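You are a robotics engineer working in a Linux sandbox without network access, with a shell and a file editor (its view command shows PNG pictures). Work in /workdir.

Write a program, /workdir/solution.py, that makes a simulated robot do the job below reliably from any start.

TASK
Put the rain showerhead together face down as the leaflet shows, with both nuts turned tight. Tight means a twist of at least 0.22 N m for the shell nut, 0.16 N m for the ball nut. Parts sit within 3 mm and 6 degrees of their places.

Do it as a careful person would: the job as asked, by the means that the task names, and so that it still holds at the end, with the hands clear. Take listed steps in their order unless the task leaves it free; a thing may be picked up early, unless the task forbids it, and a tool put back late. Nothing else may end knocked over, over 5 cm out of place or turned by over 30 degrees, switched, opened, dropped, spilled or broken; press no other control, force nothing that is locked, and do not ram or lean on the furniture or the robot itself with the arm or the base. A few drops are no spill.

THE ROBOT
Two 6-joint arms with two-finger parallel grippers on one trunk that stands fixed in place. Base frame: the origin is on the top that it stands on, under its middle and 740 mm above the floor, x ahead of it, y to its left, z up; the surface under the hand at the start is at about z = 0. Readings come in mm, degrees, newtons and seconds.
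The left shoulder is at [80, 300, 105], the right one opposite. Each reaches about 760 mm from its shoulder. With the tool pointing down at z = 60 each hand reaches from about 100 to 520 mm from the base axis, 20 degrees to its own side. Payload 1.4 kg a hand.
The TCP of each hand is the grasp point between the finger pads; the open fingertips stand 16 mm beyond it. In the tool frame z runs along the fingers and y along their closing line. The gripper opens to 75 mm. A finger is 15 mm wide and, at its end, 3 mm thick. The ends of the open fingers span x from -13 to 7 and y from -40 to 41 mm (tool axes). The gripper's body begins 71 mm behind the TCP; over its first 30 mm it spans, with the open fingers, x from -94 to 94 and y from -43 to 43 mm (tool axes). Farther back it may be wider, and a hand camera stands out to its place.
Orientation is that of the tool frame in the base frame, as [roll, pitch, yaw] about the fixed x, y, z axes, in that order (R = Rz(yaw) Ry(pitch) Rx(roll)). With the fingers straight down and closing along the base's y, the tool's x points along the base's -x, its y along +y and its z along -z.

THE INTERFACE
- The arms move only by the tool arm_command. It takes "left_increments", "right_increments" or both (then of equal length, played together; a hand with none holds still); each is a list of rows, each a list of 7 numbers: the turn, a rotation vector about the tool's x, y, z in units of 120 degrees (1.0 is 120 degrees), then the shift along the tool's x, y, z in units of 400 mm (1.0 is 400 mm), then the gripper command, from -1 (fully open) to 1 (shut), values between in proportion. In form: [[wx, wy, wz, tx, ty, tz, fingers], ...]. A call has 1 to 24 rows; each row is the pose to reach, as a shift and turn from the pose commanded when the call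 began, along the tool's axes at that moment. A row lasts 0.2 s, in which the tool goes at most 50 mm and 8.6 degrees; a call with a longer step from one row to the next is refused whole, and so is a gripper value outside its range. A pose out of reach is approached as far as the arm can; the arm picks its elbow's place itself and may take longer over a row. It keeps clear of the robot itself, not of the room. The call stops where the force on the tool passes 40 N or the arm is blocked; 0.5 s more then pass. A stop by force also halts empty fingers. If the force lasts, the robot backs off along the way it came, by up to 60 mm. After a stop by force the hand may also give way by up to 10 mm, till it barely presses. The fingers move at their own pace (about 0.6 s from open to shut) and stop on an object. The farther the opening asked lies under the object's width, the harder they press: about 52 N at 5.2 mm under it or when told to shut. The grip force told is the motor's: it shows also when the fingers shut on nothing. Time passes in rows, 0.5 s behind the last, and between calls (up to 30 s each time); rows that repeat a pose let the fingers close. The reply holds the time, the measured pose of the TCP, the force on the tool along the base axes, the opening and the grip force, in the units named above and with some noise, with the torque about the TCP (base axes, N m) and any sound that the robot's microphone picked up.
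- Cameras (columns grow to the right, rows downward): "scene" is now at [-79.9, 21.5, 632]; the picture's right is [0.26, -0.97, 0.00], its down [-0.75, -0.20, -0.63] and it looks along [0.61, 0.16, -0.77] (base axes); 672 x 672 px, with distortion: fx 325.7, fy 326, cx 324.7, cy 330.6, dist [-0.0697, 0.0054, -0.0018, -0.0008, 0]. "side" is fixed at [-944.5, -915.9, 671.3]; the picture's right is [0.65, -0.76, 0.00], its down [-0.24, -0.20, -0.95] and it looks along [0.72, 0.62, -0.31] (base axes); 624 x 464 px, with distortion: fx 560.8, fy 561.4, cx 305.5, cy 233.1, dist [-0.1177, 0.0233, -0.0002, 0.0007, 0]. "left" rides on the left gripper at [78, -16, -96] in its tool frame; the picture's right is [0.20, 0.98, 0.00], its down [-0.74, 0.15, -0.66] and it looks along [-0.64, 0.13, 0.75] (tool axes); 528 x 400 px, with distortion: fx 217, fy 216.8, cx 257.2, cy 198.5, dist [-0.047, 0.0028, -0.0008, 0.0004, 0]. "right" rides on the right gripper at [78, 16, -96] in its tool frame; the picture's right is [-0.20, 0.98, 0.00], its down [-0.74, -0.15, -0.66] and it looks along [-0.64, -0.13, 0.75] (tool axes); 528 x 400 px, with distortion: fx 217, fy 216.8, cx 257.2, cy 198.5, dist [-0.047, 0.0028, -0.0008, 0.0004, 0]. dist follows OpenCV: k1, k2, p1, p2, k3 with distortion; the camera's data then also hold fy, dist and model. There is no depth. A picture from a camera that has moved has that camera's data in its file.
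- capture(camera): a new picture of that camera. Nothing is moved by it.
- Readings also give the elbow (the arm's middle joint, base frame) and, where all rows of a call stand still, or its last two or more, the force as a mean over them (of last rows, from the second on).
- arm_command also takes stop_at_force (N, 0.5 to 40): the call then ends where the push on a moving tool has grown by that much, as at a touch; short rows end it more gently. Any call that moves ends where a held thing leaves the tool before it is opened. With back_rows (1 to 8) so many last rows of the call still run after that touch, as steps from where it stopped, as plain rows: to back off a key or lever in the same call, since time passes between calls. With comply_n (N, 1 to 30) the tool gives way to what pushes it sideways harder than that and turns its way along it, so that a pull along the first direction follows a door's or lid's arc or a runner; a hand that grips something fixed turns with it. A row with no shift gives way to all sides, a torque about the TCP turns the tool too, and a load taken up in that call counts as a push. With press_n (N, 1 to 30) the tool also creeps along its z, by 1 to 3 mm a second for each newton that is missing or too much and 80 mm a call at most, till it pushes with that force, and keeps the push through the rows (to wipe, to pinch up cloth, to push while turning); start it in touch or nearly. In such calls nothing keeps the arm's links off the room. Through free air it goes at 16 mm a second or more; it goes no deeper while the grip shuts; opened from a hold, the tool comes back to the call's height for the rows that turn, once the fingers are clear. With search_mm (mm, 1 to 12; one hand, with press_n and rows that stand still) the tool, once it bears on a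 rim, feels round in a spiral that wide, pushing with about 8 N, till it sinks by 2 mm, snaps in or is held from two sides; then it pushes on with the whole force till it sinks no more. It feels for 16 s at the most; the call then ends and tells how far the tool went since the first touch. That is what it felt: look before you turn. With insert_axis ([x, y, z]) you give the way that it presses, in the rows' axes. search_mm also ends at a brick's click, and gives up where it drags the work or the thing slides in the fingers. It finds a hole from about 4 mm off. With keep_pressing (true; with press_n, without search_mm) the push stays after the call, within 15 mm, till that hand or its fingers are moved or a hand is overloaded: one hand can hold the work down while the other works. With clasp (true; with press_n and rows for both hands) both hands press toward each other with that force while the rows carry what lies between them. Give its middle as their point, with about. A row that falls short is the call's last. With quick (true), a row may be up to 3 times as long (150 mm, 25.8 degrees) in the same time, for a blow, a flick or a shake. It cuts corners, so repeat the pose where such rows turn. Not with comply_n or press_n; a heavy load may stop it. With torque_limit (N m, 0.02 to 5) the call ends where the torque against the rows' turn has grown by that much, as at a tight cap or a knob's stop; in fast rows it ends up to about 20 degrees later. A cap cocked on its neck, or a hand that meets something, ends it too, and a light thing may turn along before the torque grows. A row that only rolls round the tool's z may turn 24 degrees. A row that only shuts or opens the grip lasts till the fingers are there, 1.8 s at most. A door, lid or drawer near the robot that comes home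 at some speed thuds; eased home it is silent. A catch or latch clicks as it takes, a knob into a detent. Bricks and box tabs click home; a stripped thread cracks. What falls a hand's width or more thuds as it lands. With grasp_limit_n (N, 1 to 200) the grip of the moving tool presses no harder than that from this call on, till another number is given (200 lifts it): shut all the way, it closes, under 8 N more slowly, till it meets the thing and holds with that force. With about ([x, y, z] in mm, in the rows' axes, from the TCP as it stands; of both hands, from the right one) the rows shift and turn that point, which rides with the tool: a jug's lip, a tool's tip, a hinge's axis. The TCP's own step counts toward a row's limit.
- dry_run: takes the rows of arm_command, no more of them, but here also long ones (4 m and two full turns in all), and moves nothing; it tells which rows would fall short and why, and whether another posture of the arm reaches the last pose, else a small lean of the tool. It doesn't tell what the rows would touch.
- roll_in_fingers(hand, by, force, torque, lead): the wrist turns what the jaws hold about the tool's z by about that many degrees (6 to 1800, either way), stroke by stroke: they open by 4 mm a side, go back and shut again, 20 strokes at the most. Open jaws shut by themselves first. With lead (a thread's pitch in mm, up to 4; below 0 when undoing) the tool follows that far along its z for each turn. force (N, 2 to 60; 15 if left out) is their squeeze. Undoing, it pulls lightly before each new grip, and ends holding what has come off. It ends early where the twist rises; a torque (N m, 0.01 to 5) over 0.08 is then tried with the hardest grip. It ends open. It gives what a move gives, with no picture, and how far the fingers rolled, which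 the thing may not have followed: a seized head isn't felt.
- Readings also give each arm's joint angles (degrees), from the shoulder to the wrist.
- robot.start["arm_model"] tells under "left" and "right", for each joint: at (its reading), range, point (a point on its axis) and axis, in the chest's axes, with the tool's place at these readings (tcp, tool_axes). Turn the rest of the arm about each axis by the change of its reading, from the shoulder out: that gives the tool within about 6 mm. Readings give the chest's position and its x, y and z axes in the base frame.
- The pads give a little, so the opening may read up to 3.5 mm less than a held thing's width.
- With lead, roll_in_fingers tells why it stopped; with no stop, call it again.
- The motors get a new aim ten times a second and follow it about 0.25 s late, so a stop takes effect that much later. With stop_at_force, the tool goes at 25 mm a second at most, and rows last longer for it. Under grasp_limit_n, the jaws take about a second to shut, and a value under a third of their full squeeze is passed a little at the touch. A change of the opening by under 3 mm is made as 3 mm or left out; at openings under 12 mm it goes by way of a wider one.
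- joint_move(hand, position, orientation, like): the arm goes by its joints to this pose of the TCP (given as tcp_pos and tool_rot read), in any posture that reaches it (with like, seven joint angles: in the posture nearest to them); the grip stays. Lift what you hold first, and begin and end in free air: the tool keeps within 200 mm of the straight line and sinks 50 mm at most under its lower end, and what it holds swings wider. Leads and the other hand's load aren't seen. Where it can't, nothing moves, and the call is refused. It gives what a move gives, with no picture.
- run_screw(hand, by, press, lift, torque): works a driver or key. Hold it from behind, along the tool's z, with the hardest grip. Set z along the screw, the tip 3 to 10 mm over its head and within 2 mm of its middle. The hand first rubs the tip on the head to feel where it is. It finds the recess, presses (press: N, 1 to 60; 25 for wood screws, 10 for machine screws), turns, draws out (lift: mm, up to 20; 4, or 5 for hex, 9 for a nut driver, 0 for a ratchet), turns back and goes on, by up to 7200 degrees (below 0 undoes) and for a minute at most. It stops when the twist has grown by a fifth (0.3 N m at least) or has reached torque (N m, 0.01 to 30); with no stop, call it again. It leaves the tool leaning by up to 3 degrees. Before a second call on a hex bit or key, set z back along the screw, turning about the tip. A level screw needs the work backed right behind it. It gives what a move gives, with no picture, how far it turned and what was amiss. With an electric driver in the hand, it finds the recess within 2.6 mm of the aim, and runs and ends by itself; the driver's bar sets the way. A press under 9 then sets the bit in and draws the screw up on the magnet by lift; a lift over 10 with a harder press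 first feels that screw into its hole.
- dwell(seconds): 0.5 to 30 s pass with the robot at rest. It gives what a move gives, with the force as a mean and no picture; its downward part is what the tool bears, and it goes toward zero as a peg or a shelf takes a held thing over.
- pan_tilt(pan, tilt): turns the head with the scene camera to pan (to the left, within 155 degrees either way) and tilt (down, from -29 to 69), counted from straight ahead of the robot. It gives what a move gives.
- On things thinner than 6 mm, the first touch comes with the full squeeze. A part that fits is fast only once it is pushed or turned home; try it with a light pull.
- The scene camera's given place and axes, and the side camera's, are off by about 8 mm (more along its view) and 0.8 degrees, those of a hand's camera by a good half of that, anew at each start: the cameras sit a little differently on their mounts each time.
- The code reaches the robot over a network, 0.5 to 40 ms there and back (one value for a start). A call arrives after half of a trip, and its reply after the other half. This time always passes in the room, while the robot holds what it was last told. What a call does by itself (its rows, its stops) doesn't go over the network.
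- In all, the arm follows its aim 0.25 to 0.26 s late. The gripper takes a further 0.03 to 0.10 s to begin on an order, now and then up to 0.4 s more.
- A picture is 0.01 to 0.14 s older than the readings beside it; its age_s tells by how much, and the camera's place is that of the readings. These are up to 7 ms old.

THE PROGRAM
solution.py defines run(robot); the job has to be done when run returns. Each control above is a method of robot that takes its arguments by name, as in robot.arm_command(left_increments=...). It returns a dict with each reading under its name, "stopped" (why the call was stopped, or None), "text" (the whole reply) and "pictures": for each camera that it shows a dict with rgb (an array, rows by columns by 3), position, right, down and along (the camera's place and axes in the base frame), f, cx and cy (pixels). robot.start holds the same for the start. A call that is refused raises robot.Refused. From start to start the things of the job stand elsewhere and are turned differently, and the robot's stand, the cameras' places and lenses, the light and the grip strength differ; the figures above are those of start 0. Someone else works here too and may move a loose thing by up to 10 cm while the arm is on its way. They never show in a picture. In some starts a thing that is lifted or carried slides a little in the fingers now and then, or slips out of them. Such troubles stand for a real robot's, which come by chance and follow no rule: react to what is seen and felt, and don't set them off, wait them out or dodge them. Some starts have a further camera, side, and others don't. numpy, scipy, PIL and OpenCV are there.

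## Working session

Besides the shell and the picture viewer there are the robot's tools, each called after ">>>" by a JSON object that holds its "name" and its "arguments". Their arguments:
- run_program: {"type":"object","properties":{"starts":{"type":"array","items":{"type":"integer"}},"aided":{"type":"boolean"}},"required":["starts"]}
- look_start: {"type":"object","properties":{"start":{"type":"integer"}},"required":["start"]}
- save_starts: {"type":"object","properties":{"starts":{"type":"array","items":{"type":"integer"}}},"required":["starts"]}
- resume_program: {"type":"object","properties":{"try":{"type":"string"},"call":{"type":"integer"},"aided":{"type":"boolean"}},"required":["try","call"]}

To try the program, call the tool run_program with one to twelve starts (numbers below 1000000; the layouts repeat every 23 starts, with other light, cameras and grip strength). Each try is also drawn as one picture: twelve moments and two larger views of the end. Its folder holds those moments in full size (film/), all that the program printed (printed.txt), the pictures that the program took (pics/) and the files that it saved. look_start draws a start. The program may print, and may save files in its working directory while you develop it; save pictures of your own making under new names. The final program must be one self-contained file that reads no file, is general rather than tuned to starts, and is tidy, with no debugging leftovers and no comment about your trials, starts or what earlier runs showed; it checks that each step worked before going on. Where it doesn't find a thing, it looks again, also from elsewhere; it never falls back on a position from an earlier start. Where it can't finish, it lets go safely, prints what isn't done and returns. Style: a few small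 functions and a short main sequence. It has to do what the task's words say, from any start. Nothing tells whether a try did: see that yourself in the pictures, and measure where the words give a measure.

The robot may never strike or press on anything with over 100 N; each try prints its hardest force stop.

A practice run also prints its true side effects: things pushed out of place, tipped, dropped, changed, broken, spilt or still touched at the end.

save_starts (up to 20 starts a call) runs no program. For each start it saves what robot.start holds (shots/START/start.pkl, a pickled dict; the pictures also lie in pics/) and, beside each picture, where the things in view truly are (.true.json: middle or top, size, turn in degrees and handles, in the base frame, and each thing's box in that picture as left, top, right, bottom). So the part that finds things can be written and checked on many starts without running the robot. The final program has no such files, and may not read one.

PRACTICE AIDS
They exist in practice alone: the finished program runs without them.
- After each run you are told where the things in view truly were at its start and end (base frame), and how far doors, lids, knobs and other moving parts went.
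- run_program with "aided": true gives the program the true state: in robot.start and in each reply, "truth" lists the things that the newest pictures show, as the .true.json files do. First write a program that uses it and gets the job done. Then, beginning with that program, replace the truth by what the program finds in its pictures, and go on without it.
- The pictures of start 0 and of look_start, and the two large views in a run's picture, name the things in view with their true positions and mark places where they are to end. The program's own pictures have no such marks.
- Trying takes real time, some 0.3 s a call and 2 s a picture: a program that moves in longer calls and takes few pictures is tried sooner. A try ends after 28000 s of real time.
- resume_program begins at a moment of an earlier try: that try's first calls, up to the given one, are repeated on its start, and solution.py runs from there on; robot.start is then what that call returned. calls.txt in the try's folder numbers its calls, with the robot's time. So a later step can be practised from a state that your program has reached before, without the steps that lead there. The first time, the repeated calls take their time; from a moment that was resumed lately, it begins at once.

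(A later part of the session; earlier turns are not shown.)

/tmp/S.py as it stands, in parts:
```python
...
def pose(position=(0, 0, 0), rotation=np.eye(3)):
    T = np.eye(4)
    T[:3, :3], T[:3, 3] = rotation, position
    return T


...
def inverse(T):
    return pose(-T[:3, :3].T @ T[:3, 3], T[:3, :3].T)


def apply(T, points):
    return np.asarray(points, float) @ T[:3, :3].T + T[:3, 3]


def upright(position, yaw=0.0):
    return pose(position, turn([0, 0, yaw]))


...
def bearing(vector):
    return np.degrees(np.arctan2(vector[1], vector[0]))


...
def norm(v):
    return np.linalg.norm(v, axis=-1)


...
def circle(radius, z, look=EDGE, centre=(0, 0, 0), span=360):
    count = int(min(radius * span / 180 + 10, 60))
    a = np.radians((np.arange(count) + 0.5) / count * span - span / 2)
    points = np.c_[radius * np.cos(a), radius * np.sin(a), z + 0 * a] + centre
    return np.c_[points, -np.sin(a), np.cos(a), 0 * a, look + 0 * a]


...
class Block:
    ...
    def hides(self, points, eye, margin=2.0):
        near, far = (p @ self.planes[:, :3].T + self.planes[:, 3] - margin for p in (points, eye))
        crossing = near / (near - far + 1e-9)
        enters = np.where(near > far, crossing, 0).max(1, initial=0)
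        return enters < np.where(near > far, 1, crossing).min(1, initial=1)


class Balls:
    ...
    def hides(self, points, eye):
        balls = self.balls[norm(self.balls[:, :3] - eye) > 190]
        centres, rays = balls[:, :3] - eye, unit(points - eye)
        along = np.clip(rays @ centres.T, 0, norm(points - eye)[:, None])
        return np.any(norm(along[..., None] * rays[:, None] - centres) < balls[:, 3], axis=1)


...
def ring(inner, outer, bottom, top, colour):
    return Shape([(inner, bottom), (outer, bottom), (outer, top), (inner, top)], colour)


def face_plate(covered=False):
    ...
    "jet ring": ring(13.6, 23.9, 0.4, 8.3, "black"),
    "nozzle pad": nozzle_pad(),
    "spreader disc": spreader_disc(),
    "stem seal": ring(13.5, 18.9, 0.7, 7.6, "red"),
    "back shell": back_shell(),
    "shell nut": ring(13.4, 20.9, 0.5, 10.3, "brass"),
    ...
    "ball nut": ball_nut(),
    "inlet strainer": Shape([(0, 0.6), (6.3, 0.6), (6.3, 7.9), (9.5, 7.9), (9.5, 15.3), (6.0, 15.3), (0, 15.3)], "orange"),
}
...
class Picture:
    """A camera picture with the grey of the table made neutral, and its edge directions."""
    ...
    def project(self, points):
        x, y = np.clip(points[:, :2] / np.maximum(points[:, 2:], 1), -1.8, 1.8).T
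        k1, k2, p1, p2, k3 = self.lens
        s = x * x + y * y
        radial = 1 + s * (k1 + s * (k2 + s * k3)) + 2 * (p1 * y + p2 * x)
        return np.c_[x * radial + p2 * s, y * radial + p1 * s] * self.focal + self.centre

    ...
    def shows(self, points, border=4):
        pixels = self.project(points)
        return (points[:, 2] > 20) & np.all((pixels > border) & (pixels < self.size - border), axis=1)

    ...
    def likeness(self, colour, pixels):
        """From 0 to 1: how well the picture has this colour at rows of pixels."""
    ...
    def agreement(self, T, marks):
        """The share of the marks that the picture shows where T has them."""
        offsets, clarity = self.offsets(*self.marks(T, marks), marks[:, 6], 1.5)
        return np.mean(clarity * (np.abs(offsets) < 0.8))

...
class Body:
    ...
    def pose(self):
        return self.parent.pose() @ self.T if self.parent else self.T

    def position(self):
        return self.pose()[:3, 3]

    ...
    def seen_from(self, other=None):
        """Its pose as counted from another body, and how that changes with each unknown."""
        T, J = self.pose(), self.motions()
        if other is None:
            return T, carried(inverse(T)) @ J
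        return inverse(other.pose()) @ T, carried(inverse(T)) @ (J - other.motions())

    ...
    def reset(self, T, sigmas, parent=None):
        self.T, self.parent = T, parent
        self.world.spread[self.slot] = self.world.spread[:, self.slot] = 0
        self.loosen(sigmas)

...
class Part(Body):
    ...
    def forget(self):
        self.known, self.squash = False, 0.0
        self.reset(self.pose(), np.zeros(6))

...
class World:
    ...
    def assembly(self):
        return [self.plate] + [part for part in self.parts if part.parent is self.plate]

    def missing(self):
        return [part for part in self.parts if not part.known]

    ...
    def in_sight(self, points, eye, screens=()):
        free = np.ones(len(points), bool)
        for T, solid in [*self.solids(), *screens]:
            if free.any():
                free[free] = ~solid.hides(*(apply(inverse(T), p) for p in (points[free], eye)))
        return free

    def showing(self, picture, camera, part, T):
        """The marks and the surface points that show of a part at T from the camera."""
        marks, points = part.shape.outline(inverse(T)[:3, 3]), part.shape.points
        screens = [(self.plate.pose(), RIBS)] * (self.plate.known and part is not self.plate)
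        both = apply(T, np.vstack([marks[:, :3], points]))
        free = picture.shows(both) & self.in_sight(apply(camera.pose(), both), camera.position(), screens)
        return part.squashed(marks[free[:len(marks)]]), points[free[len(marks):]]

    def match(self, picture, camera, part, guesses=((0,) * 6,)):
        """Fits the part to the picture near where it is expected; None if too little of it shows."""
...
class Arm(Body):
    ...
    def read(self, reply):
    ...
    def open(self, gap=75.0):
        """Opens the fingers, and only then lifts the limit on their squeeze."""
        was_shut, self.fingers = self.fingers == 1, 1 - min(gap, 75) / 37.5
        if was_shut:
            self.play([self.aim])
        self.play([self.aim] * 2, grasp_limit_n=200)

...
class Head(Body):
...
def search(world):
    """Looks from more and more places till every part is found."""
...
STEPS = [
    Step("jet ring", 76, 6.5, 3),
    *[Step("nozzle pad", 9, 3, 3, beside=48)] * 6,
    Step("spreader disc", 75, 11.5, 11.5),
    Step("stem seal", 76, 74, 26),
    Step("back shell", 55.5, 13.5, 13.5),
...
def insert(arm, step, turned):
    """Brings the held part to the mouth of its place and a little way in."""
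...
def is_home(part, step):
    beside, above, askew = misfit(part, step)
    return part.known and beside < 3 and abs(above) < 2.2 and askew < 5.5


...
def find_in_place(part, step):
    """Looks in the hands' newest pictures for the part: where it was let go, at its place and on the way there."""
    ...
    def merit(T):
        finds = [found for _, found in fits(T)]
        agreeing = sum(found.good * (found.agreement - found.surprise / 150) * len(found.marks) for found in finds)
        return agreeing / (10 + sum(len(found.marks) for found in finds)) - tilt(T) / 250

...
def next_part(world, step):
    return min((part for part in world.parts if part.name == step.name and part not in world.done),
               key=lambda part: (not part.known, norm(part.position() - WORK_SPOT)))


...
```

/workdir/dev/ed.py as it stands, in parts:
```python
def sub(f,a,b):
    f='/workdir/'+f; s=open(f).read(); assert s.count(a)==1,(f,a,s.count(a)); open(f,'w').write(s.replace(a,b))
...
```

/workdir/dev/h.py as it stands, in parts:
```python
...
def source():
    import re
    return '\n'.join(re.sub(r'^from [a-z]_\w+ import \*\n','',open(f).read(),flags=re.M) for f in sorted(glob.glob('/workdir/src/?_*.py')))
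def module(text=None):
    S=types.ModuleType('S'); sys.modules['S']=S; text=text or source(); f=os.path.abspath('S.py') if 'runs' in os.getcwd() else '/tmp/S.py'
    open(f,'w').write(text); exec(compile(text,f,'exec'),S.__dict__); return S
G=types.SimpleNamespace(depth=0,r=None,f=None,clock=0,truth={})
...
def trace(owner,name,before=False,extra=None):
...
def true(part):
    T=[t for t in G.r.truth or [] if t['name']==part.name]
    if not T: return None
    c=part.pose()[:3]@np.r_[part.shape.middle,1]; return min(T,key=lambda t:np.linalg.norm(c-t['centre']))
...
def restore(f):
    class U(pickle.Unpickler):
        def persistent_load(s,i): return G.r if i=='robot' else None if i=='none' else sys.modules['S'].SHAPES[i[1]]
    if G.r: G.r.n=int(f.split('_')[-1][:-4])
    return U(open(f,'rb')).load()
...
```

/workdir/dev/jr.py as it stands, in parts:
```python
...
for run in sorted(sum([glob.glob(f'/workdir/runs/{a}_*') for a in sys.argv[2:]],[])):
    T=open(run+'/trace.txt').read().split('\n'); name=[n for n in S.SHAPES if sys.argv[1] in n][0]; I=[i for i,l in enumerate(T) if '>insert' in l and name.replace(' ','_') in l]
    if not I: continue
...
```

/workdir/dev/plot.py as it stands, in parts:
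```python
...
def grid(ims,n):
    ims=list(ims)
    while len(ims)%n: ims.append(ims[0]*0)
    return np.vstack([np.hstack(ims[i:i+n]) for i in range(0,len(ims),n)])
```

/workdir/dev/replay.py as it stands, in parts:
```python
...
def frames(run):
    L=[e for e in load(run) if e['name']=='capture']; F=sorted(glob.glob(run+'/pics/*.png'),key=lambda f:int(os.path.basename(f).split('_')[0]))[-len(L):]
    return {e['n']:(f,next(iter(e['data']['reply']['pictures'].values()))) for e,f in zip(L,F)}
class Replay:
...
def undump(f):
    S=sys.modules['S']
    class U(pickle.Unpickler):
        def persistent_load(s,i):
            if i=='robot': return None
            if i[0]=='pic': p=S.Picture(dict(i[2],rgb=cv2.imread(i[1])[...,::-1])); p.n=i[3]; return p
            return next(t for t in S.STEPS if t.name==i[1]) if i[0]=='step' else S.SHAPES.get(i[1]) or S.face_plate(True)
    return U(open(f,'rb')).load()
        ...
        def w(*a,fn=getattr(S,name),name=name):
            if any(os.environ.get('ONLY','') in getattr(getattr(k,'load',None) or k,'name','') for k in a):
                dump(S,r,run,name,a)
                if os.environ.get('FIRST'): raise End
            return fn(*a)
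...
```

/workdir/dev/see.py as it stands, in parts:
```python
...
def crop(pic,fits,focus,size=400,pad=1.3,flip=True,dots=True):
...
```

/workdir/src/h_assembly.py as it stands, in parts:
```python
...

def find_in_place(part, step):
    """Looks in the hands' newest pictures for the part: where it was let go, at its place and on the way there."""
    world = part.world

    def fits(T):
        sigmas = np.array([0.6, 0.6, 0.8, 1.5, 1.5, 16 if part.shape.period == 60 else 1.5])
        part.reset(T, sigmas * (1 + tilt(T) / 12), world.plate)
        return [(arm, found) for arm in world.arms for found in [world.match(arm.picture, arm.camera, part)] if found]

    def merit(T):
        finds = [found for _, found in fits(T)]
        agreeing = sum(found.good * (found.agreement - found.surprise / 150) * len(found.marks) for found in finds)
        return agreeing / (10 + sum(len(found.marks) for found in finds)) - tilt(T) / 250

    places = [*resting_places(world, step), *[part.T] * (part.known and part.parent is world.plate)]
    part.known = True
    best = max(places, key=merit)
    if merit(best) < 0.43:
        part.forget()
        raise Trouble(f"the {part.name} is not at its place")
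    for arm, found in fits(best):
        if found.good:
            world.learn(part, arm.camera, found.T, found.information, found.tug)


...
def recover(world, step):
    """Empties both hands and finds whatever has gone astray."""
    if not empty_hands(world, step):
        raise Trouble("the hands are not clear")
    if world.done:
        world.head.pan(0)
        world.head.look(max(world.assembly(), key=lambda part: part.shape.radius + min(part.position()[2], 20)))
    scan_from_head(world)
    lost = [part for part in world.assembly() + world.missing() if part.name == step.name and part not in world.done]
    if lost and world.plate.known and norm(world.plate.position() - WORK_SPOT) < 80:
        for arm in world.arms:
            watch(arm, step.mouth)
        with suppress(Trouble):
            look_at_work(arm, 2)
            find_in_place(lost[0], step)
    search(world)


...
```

View /workdir/m1.png

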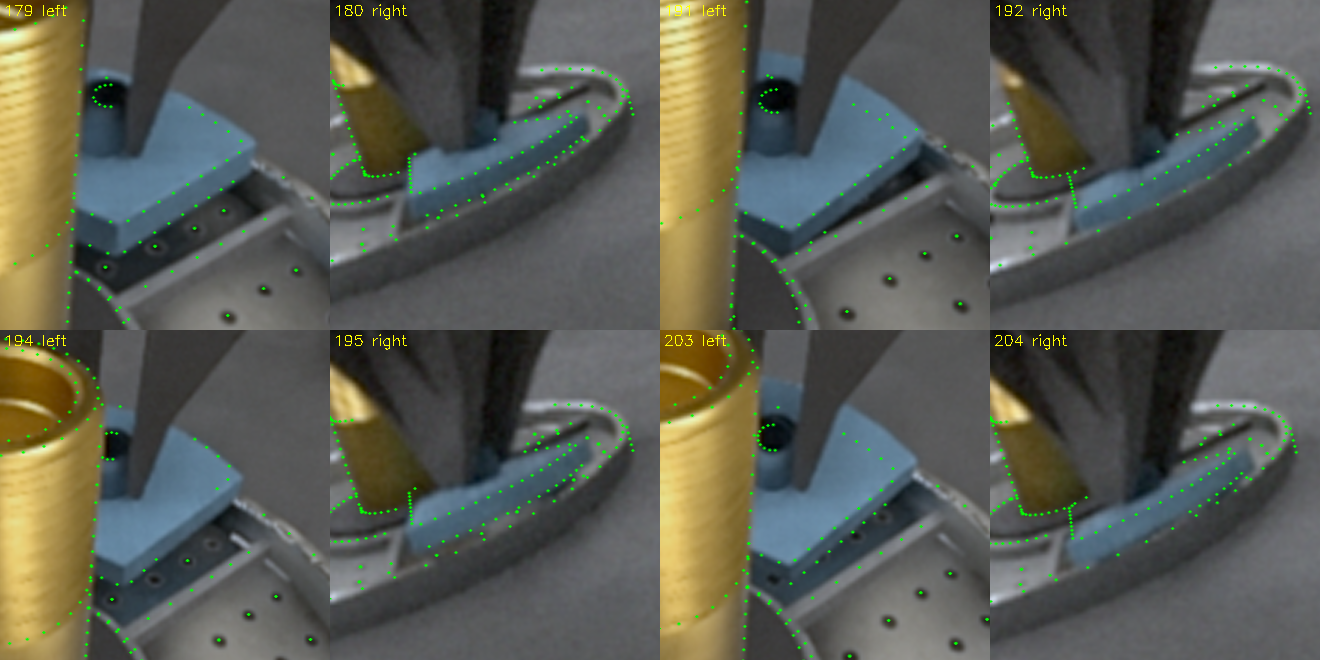

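```bash
cd /workdir; cat dev/replay.py; cat dev/fip.py; cat dev/see.py; ls dumps | wc -l; df -h /workdir | tail -1
```

```text
"replays a recorded run offline with its own code; dumps the world at each call of the named functions. usage: replay.py RUN_startS fn [fn..]"
import sys; sys.path.insert(0,'/workdir/dev')
from h import *
from rec import load
class End(BaseException): pass
def frames(run):
    L=[e for e in load(run) if e['name']=='capture']; F=sorted(glob.glob(run+'/pics/*.png'),key=lambda f:int(os.path.basename(f).split('_')[0]))[-len(L):]
    return {e['n']:(f,next(iter(e['data']['reply']['pictures'].values()))) for e,f in zip(L,F)}
class Replay:
    class Refused(Exception): pass
    def __init__(r,run):
        L=load(run); r.start=L[0]['data']; r.C={e['n']:e for e in L if isinstance(e['data'],dict) and 'reply' in e['data']}; r.F=frames(run); r.n=0; r.truth=None
    def __getattr__(r,name):
        def call(**k):
            r.n+=1
            if r.n>max(r.C): raise End
            if r.n not in r.C: raise r.Refused('replayed')
            e=r.C[r.n]
            if e['name']!=name: print('diverged',r.n,name,e['name']); raise End
            rep=dict(e['data']['reply']); r.truth=rep.get('truth') or r.truth
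            if name=='capture': rep['pictures']={k['camera']:dict(r.F[r.n][1],rgb=cv2.imread(r.F[r.n][0])[...,::-1],n=r.n)}
            return rep
        return call
def dump(S,r,run,tag,args):
    class P(pickle.Pickler):
        def persistent_id(s,o):
            if o is r: return 'robot'
            if isinstance(o,S.Picture): return ('pic',*r.F[o.n],o.n)
            if isinstance(o,S.Shape): return ('shape',next((k for k,v in S.SHAPES.items() if v is o),'covered'))
            if isinstance(o,S.Step): return ('step',o.name)
    P(open(f'/workdir/dumps/{tag}_{os.path.basename(run)}_{r.n:04d}.pkl','wb')).dump((args,r.truth))
def undump(f):
    S=sys.modules['S']
    class U(pickle.Unpickler):
        def persistent_load(s,i):
            if i=='robot': return None
            if i[0]=='pic': p=S.Picture(dict(i[2],rgb=cv2.imread(i[1])[...,::-1])); p.n=i[3]; return p
            return next(t for t in S.STEPS if t.name==i[1]) if i[0]=='step' else S.SHAPES.get(i[1]) or S.face_plate(True)
    return U(open(f,'rb')).load()
if __name__=='__main__':
    os.makedirs('/workdir/dumps',exist_ok=True); run='/workdir/runs/'+sys.argv[1]; S=module(open(run+'/S.py').read()); r=Replay(run); S.print=lambda *a:0
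    init=S.Picture.__init__
    def pi(s,d): init(s,d); s.n=d['n']
    S.Picture.__init__=pi
    for name in sys.argv[2:]:
        def w(*a,fn=getattr(S,name),name=name):
            if any(os.environ.get('ONLY','') in getattr(getattr(k,'load',None) or k,'name','') for k in a):
                dump(S,r,run,name,a)
                if os.environ.get('FIRST'): raise End
            return fn(*a)
        setattr(S,name,w)
    try: S.run(r)
    except End: pass
    print(sys.argv[1],r.n,'of',max(r.C))
"find_in_place on dumps: fip.py [name filter] [-v]"
import sys; sys.path.insert(0,'/workdir/dev')
from replay import *
import collections
S=module(source().replace('    if merit(best) < 0.43:','    world.merit = merit(best)\n    if merit(best) < 0.43:')); D=collections.defaultdict(list); pat=[a for a in sys.argv[1:] if a!='-v']
for f in sorted(glob.glob('/workdir/dumps/find_in_place_*')):
    if pat and pat[0][0]=='0' and pat[0] not in f: continue
    (part,step),truth=undump(f)
    if pat and pat[0][0]!='0' and pat[0] not in part.name: continue
    G.r=types.SimpleNamespace(truth=truth); t0=time.time()
    try: S.find_in_place(part,step); m=np.array(S.misfit(part,step))
    except S.Trouble: m=None
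    t=true(part); tz=t['centre'][2]-step.seat-part.shape.height/2-.4 if t else np.nan; on=t and S.norm(np.array(t['centre'])[:2]-part.world.plate.position()[:2])<60
    bad=(m is None)==bool(on or not t) or m is not None and (abs(m[1]-tz)>2 or m[0]>2)
    if bad or '-v' in sys.argv: print(f[29:-4],part.name,m,'true',round(tz,1),t and t['tilt'],on,f'merit {part.world.merit:.2f}')
    if m is not None: D[part.name].append([m[0],abs(m[1]-tz),m[2],-100*part.world.merit])
for k,v in D.items(): print(f'{k:15s}',len(v),np.nanmean(v,0),np.nanmax(v,0))
"usage: see.py RUN n[:name] ... -> m1.png ; overlays of the fits in the pictures of these calls"
import sys; sys.path.insert(0,'/workdir/dev')
from h import *
from rec import load,pics
from plot import grid
S=module()
def crop(pic,fits,focus,size=400,pad=1.3,flip=True,dots=True):
    if focus:
        px=np.vstack([pic.marks(f[2],f[3])[0] for f in focus]); c=(px.min(0)+px.max(0))/2; z=size/(np.ptp(px,axis=0).max()*pad+10)
    else: c=pic.size/2; z=size/pic.size.max()
    s=-z if flip else z
    M=np.array([[s,0,size/2-s*c[0]],[0,s,size/2-s*c[1]]])
    im=cv2.warpAffine((255*np.clip(pic.rgb[...,::-1]/255,0,1)**.7).astype(np.uint8),M,(size,size),flags=cv2.INTER_CUBIC)
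    for f in fits if dots else []:
        for u in pic.marks(f[2],f[3])[0]@M[:,:2].T+M[:,2]: cv2.circle(im,tuple(np.int32(u*16)),14,(0,255,0) if f[1] else (0,0,255),-1,cv2.LINE_AA,4)
    return im
if __name__=='__main__':
    run=sys.argv[1]; run=run if '/' in run else sorted(glob.glob(f'/workdir/runs/*{run}' if '_' in run else f'/workdir/runs/*_start{run}'))[-1]
    opt=dict(a.split('=') for a in sys.argv[2:] if '=' in a); A=[(a+':').split(':')[:2] for a in sys.argv[2:] if '=' not in a]; N={int(a) for a,_ in A}
    P={p['n']:p for p in pics(run,lambda n,t,c:n in N)}; F={}
    for e in load(run):
        if e['name']=='seen': F.setdefault(e['n'],[]).extend(e['data'])
    ims=[]
    for n,name in A:
        p=P[int(n)]; fits=F.get(int(n),[]); pic=S.Picture(p['pic'])
        im=crop(pic,fits,[f for f in fits if name!='all' and name in f[0]],int(opt.get('size',400)),float(opt.get('pad',1.3)),p['cam']!='scene',int(opt.get('dots',1)))
        cv2.putText(im,f"{n} {p['cam']}",(3,15),0,.5,(0,255,255)); ims.append(im)
    cv2.imwrite('/workdir/m1.png',grid(ims,min(len(ims),int(opt.get('n',4)))))
288
/dev/vda        252G   13G   69G  16% /
```

```bash
cd /workdir; python - <<'E'
import cv2,glob,numpy as np
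fs=[glob.glob(f'/workdir/runs/050_start64/pics/{n}_*.png')[0] for n in (145,155,162,163)]
ims=[cv2.resize(cv2.imread(f),(700,530)) for f in fs]
cv2.imwrite('/workdir/m1.png',np.vstack([np.hstack(ims[:2]),np.hstack(ims[2:])]))
E
```

```text
(no output)
```

View /workdir/m1.png

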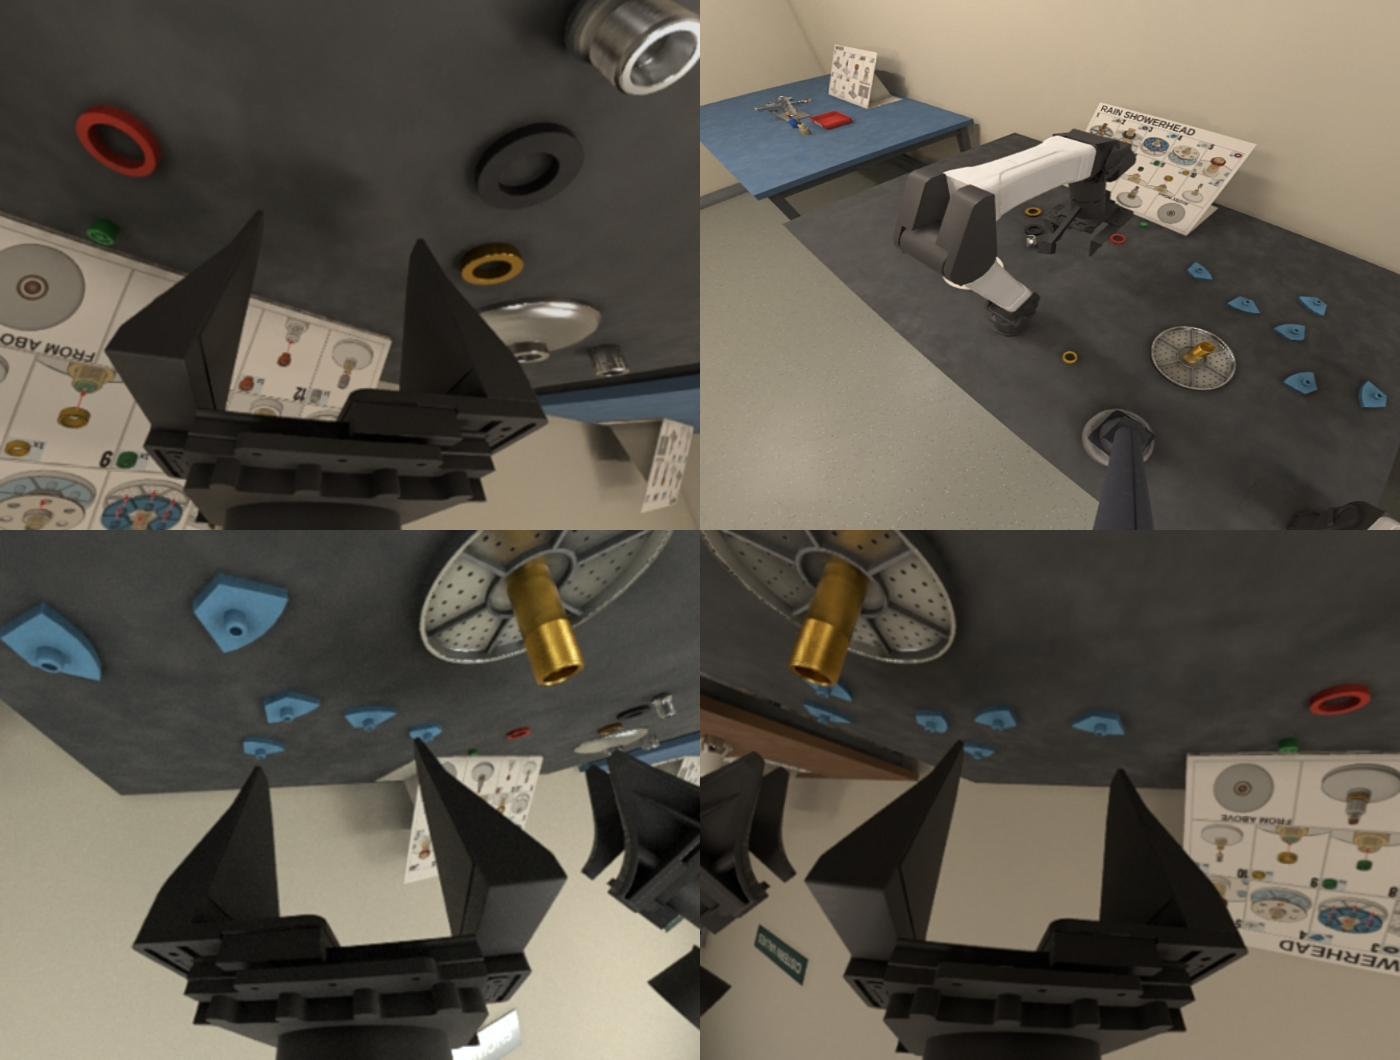

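```bash
cd /workdir; ls dumps | sed 's/_0[0-9][0-9]_start.*//' | sort | uniq -c; ls dumps | grep find_in | sed 's/find_in_place_//; s/_[0-9]*.pkl//' | sort | uniq -c | tr '\n' ' '; cd dev; for s in 46 47 48 49 50 51 52 53 54 60; do echo 048_start$s; done | xargs -P2 -I{} sh -c 'ONLY="jet ring" FIRST=1 python replay.py {} insert'
```

```text
     24 bias
    233 find_in_place
      1 jet
      1 lim
     29 set_up
     20 044_start13      21 044_start14       1 044_start3      19 044_start4      19 044_start5      19 044_start7      15 045_start10      19 045_start11      19 045_start12       1 045_start15       1 045_start16      19 045_start19       1 045_start21      21 045_start6      19 045_start8      19 045_start9 048_start47 130 of 952
048_start46 160 of 1154
048_start48 106 of 973
048_start49 138 of 957
048_start50 154 of 1093
048_start51 139 of 1002
048_start52 174 of 1049
048_start53 187 of 1093
048_start54 138 of 981
048_start60 130 of 1155
```

```bash
cd /workdir; cat > dev/neg.py <<'E'
"false matches of find_in_place: parts that are not on the plate yet"
import sys; sys.path.insert(0,'/workdir/dev')
from replay import *
import collections
S=module(source().replace('    if merit(best) < 0.43:','    world.merit = merit(best); world.best = best\n    if merit(best) < 0.43:')); D=collections.defaultdict(list)
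def test(w,step,f):
    part=S.next_part(w,step)
    for a in w.arms: a.load=None
    part.forget()
    try: S.find_in_place(part,step)
    except S.Trouble: pass
    D[step.name].append((round(float(w.merit),2),int(w.best[2,3]-step.seat)))
for f in sorted(glob.glob('/workdir/dumps/insert_*')):
    (arm,step,_),truth=undump(f); test(arm.world,step,f)
for f in sorted(glob.glob('/workdir/dumps/find_in_place_*'))*(not sys.argv[1:]):
    (part,step),truth=undump(f); w=part.world
    if part.name=='inlet strainer' or part.name=='nozzle pad' and len(w.done)<5: continue
    try: S.find_in_place(part,step)
    except S.Trouble: continue
    if not S.is_home(part,step): continue
    w.done.append(part)
    if part.name=='back shell': w.plate.shape=S.face_plate(True)
    test(w,S.STEPS[len(w.done)],f)
for k,v in D.items(): print(f'{k:15s}',len(v),sorted(v)[::-1][:8])
E
cd dev; time python neg.py
```

```text
Still running in the background as job /tmp/bash_jobs.1000/2d7e704304f7 (pid 13945).
```

```bash
sleep 120; cat /tmp/bash_jobs.1000/2d7e704304f7/stdout /tmp/bash_jobs.1000/2d7e704304f7/stderr; ps aux --sort=-%cpu | head -4 | cut -c1-150
```

```text
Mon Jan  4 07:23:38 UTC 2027
jet ring        10 [(0.58, 0), (0.54, 0), (0.54, 0), (0.52, 0), (0.48, 0), (0.34, 0), (0.29, 0), (0.26, 0)]
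nozzle pad      27 [(0.0, 0), (0.0, 0), (0.0, 0), (0.0, 0), (0.0, 0), (0.0, 0), (0.0, 0), (0.0, 0)]
spreader disc   12 [(0.0, 0), (0.0, 0), (0.0, 0), (0.0, 0), (0.0, 0), (0.0, 0), (0.0, 0), (0.0, 0)]
stem seal       12 [(0.0, 0), (0.0, 0), (0.0, 0), (0.0, 0), (0.0, 0), (0.0, 0), (0.0, 0), (0.0, 0)]
back shell      11 [(0.38, 0), (0.36, 0), (0.35, 0), (0.33, 0), (0.2, 0), (0.19, 0), (0.18, 0), (0.17, 0)]
shell nut       11 [(0.22, 0), (0.17, 21), (0.16, 18), (0.15, 21), (0.15, 21), (0.1, 18), (0.0, 0), (0.0, 0)]
flow limiter    11 [(0.0, 0), (0.0, 0), (0.0, 0), (0.0, 0), (0.0, 0), (0.0, 0), (0.0, 0), (0.0, 0)]
ball seat       11 [(0.17, 0), (0.16, 0), (0.14, 0), (0.0, 0), (0.0, 0), (0.0, 0), (0.0, 0), (0.0, 0)]
ball joint      11 [(0.21, 0), (0.2, 0), (0.17, 0), (0.0, 0), (0.0, 0), (0.0, 0), (0.0, 0), (0.0, 0)]
ball nut        10 [(0.29, 12), (0.25, 48), (0.24, 27), (0.23, 48), (0.23, 24), (0.22, 48), (0.21, 54), (0.21, 48)]
inlet strainer  11 [(0.31, 9), (0.0, 0), (0.0, 0), (0.0, 0), (0.0, 0), (0.0, 0), (0.0, 0), (0.0, 0)]

real	10m30.325s
user	10m29.297s
sys	0m0.676s
USER       PID %CPU %MEM    VSZ   RSS TTY      STAT START   TIME COMMAND
root      5941  0.6  0.0      0     0 ?        I    00:20   3:01 [kdamond.0]
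root         1  0.6  0.3  67264 14552 ?        S<Ll Jan03   4:24 /process_api --firecracker-init --addr 0.0.0.0:2024 --max-ws-buffer-size 32768 --bloc
```

```bash
cd /workdir; cat > dev/jneg.py <<'E'
import sys; sys.path.insert(0,'/workdir/dev')
from replay import *
import see
from plot import grid
S=see.S
ims=[[],[]]
fs=sorted(glob.glob('/workdir/dumps/find_in_place_*')); first={}
for f in fs: first.setdefault(f[:-9],f)
for pos,f in [(0,f) for f in sorted(glob.glob('/workdir/dumps/insert_*'))]+[(1,f) for f in first.values()]:
    args,truth=undump(f); w=args[0].world; part=w.parts[1]; G.r=types.SimpleNamespace(truth=truth)
    if pos and true(part)['centre'][2]>8: continue
    for a in w.arms: a.load=None
    out=[]
    for a in w.arms:
        part.forget(); Tp=w.plate.seen_from(a.camera)[0]; m0=w.showing(a.picture,a.camera,w.plate,Tp)[0]
        stem=np.vstack([S.circle(13.3,z) for z in (6,7.5,9)])[:,:3]; P=S.apply(w.plate.pose(),stem); v=w.in_sight(P,a.camera.position(),[(w.plate.pose(),S.ring(24,28,0,9,None))])&a.picture.shows(S.apply(Tp,stem))
        br=a.picture.likeness('brass',a.picture.project(S.apply(Tp,stem[v]))[None]).mean() if v.any() else -1
        part.known=True; part.reset(S.pose([0,0,3]),[.6,.6,.8,1.5,1.5,1.5],w.plate)
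        hid=part.shape.hides(m0[:,:3]-[0,0,3],S.inverse(Tp)[:3,3]-[0,0,3])
        fd=w.match(a.picture,a.camera,part)
        if not fd: continue
        out.append(f"a{fd.agreement:.2f} c{fd.colour:.2f} hid {hid.sum():2d} {a.picture.agreement(Tp,m0[hid]) if hid.any() else -1:.2f} brass {v.sum():2d} {br:.2f} |")
        ims[pos].append(see.crop(a.picture,[],[(0,0,fd.T,fd.marks)],200,1.3))
    print(pos,f[-18:],*out)
cv2.imwrite('/workdir/m1.png',grid(ims[0][:12]+ims[1][:12],6))
E
cd dev; python jneg.py
```

```text
0 8_start46_0160.pkl a0.61 c0.49 hid 20 0.74 brass 60 0.88 | a0.60 c0.61 hid 28 0.40 brass 63 0.74 |
0 8_start47_0130.pkl a0.70 c0.72 hid 17 0.86 brass 57 0.80 | a0.62 c0.79 hid 35 0.78 brass 63 0.74 |
0 8_start48_0106.pkl a0.61 c0.50 hid 35 0.54 brass 63 0.62 | a0.80 c0.50 hid 17 0.90 brass 60 0.77 |
0 8_start49_0138.pkl a0.65 c0.70 hid 35 0.54 brass 63 0.82 | a0.77 c0.84 hid 17 0.78 brass 57 0.72 |
0 8_start50_0154.pkl a0.58 c0.72 hid 34 0.47 brass 60 0.76 | a0.66 c0.62 hid 20 0.96 brass 60 0.85 |
0 8_start51_0139.pkl a0.79 c0.70 hid 16 0.87 brass 60 0.71 | a0.55 c0.75 hid 35 0.44 brass 63 0.84 |
0 8_start52_0174.pkl a0.66 c0.73 hid 17 0.87 brass 57 0.82 | a0.63 c0.71 hid 35 0.70 brass 63 0.86 |
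0 8_start53_0187.pkl a0.57 c0.50 hid 19 0.73 brass 57 0.84 | a0.49 c0.42 hid 32 0.64 brass 60 0.64 |
0 8_start54_0138.pkl a0.46 c0.58 hid 20 0.71 brass 60 0.80 | a0.55 c0.24 hid 29 0.76 brass 60 0.69 |
0 8_start60_0130.pkl a0.69 c0.51 hid 16 0.84 brass 60 0.79 | a0.58 c0.22 hid 35 0.62 brass 63 0.52 |
1 4_start13_0110.pkl a0.72 c0.82 hid 30 0.27 brass 63 0.22 | a0.67 c1.00 hid 19 0.07 brass 57 0.36 |
1 4_start14_0154.pkl a0.59 c0.88 hid 30 0.27 brass 63 0.11 | a0.57 c1.00 hid 20 0.04 brass 60 0.14 |
1 44_start3_0164.pkl a0.55 c0.87 hid 35 0.27 brass 63 0.20 | a0.48 c1.00 hid 15 0.13 brass 57 0.57 |
1 44_start4_0146.pkl a0.67 c0.92 hid 31 0.35 brass 63 0.03 | a0.80 c0.93 hid 22 0.26 brass 60 0.21 |
1 44_start5_0125.pkl a0.87 c1.00 hid 35 0.41 brass 63 0.02 | a0.77 c0.99 hid 19 0.11 brass 57 0.43 |
1 44_start7_0175.pkl a0.74 c0.98 hid 20 0.01 brass 57 0.16 | a0.68 c0.88 hid 34 0.31 brass 63 0.03 |
1 5_start10_0108.pkl a0.51 c0.97 hid 32 0.22 brass 63 0.20 | a0.71 c0.96 hid 20 0.09 brass 60 0.27 |
1 5_start11_0143.pkl a0.82 c0.98 hid 31 0.33 brass 63 0.03 | a0.57 c1.00 hid 16 0.02 brass 60 0.32 |
1 5_start12_0093.pkl a0.79 c0.96 hid 22 0.19 brass 60 0.14 | a0.92 c1.00 hid 33 0.39 brass 60 0.02 |
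1 5_start15_0118.pkl a0.66 c1.00 hid 16 0.24 brass 54 0.34 | a0.84 c0.93 hid 35 0.37 brass 63 0.01 |
1 5_start16_0144.pkl a0.57 c0.95 hid 20 0.07 brass 60 0.35 | a0.69 c0.96 hid 31 0.33 brass 63 0.03 |
1 5_start19_0145.pkl a0.78 c1.00 hid 28 0.23 brass 57 0.02 | a0.86 c0.93 hid 32 0.22 brass 60 0.02 |
1 45_start6_0150.pkl a0.82 c0.96 hid 19 0.07 brass 57 0.25 | a0.80 c1.00 hid 35 0.27 brass 63 0.09 |
1 45_start8_0157.pkl a0.63 c0.99 hid 22 0.04 brass 60 0.12 | a0.86 c1.00 hid 29 0.40 brass 60 0.01 |
1 45_start9_0131.pkl a0.84 c0.99 hid 30 0.43 brass 63 0.04 | a0.76 c0.99 hid 20 0.13 brass 57 0.24 |
```

View /workdir/m1.png

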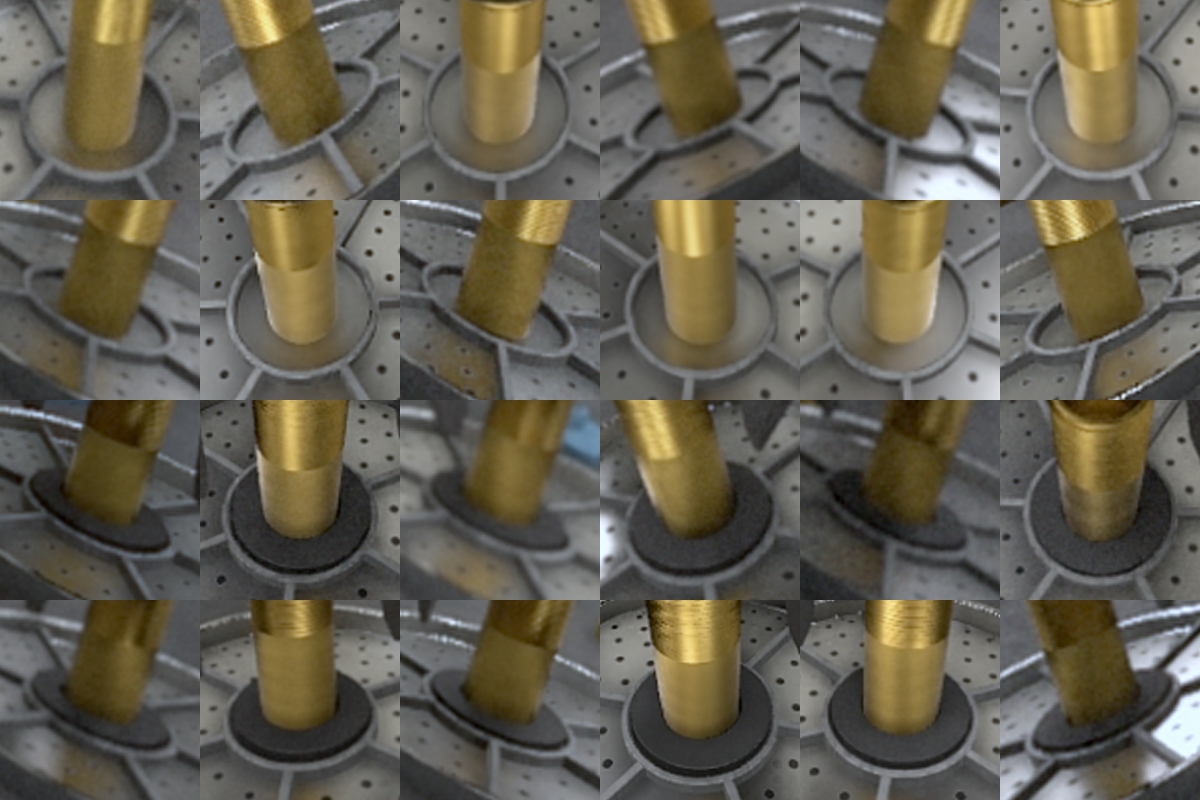

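```bash
cd /workdir; cat dev/ed.py; python - <<'E'
import sys; sys.path.insert(0,'/workdir/dev')
import re
f='/workdir/src/h_assembly.py'; s=open(f).read()
s=s.replace('''def find_in_place(part, step):''','''def foot_shows(arm):
    """From 0 to 1: how well the hand's newest picture shows the brass foot of the stem."""
    T = arm.world.plate.seen_from(arm.camera)[0]
    foot = apply(T @ upright(0, bearing(inverse(T)[:3, 3])), circle(13, 6.5, span=90)[:, :3])
    return arm.picture.likeness("brass", arm.picture.project(foot)[None]).mean()


def find_in_place(part, step):''')
s=s.replace('''    part.known = True
    best = max(places, key=merit)''','''    if part.name == "jet ring" and sum(map(foot_shows, world.arms)) > 0.9:    # its empty recess looks much like it
        places = [T for T in places if T[2, 3] > step.seat + 4]
    part.known = True
    best = max(places, key=merit)''')
s=s.replace('''    lost = [part for part in world.assembly() + world.missing() if part.name == step.name and part not in world.done]
''','''    lost = [part for part in world.assembly() + world.missing()
            if part.name == step.name and part not in world.done and norm((part.position() - world.plate.position())[:2]) < 100]
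''')
open(f,'w').write(s)
E
cat > /tmp/j2.py <<'E'
import sys; sys.path.insert(0,'/workdir/dev')
from replay import *
S=module()
fs=sorted(glob.glob('/workdir/dumps/find_in_place_*')); first={}
for f in fs: first.setdefault(f[:-9],f)
for pos,f in [(0,f) for f in sorted(glob.glob('/workdir/dumps/insert_*'))]+[(1,f) for f in first.values()]:
    args,truth=undump(f); w=args[0].world; print(pos,[round(float(S.foot_shows(a)),2) for a in w.arms],end='; ')
E
python /tmp/j2.py; cd dev; python neg.py x
```

```text
def sub(f,a,b):
    f='/workdir/'+f; s=open(f).read(); assert s.count(a)==1,(f,a,s.count(a)); open(f,'w').write(s.replace(a,b))
def between(f,a,b,new):
    "replaces from the start of a up to the start of b (or the end)"
    f='/workdir/'+f; s=open(f).read(); i=s.index(a); j=s.index(b,i+1) if b else len(s); open(f,'w').write(s[:i]+new+s[j:])
0 [1.0, 1.0]; 0 [1.0, 1.0]; 0 [1.0, 1.0]; 0 [1.0, 1.0]; 0 [1.0, 1.0]; 0 [1.0, 1.0]; 0 [1.0, 1.0]; 0 [1.0, 1.0]; 0 [1.0, 1.0]; 0 [1.0, 1.0]; 1 [0.03, 0.0]; 1 [0.0, 0.0]; 1 [0.13, 0.34]; 1 [0.0, 0.0]; 1 [0.0, 0.0]; 1 [0.0, 0.0]; 1 [0.0, 0.0]; 1 [0.0, 0.0]; 1 [0.0, 0.0]; 1 [0.05, 0.0]; 1 [0.0, 0.02]; 1 [0.0, 0.0]; 1 [1.0, 1.0]; 1 [0.0, 0.0]; 1 [0.0, 0.0]; 1 [0.0, 0.0]; jet ring        10 [(0.44, 6), (0.37, 9), (0.37, 9), (0.29, 6), (0.27, 9), (0.25, 9), (0.25, 6), (0.22, 6)]
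```

```bash
cd /workdir/dev; python - <<'E'
from ed import *
sub('src/h_assembly.py','world.arms)) > 0.9:','world.arms)) > 0.8:')
sub('src/h_assembly.py','T[2, 3] > step.seat + 4]','T[2, 3] > step.seat + 10]')
E
cat > lie.py <<'E'
"shared: the drop experiment's checkpoints"
import sys; sys.path.insert(0,'/workdir/dev')
from replay import *
import re
import see
from plot import grid
S=see.S
def cases(name='',kind='close',runs='049'):
    for run in sorted(glob.glob(f'/workdir/runs/{runs}_*')):
        F=None; landed={}
        lines=open(run+'/trace.txt').read().split('\n')
        for l in lines:
            m=re.search(r'LANDED (\w+ \w+) (.*)',l)
            if m: landed[m[1]]=eval(m[2])
        for l in lines:
            m=re.search(r'CHECKPOINT (\d+) eye (\w+) (close |rest )?(.*)',l)
            if m and name in m[4] and (m[3] or 'S').strip() in kind.split():
                F=F or frames(run); n=int(m[1]); G.r=None; w=restore(f'{run}/ck_{n}.pkl')
                eye=w.head if m[2]=='S' else next(a for a in w.arms if a.hand==m[2])
                eye.picture=S.Picture(dict(F[n][1],rgb=cv2.imread(F[n][0])[...,::-1]))
                yield run.split('start')[1],n,w,eye,next(p for p in w.parts if p.name==m[4]),landed.get(m[4])
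if __name__=='__main__':
    ims=[]
    for name in sys.argv[1:]:
        for s,n,w,eye,part,t in cases(name):
            T=part.seen_from(eye.camera)[0]; im=see.crop(eye.picture,[],[(0,0,T,part.shape.marks)],170,1.7); cv2.putText(im,f'{s} t{t[1]}',(2,12),0,.45,(0,255,255)); ims.append(im)
    cv2.imwrite('/workdir/m1.png',grid(ims,8))
E
python lie.py joint 'ball nut' strainer limiter disc shell
```

```text
(no output)
```

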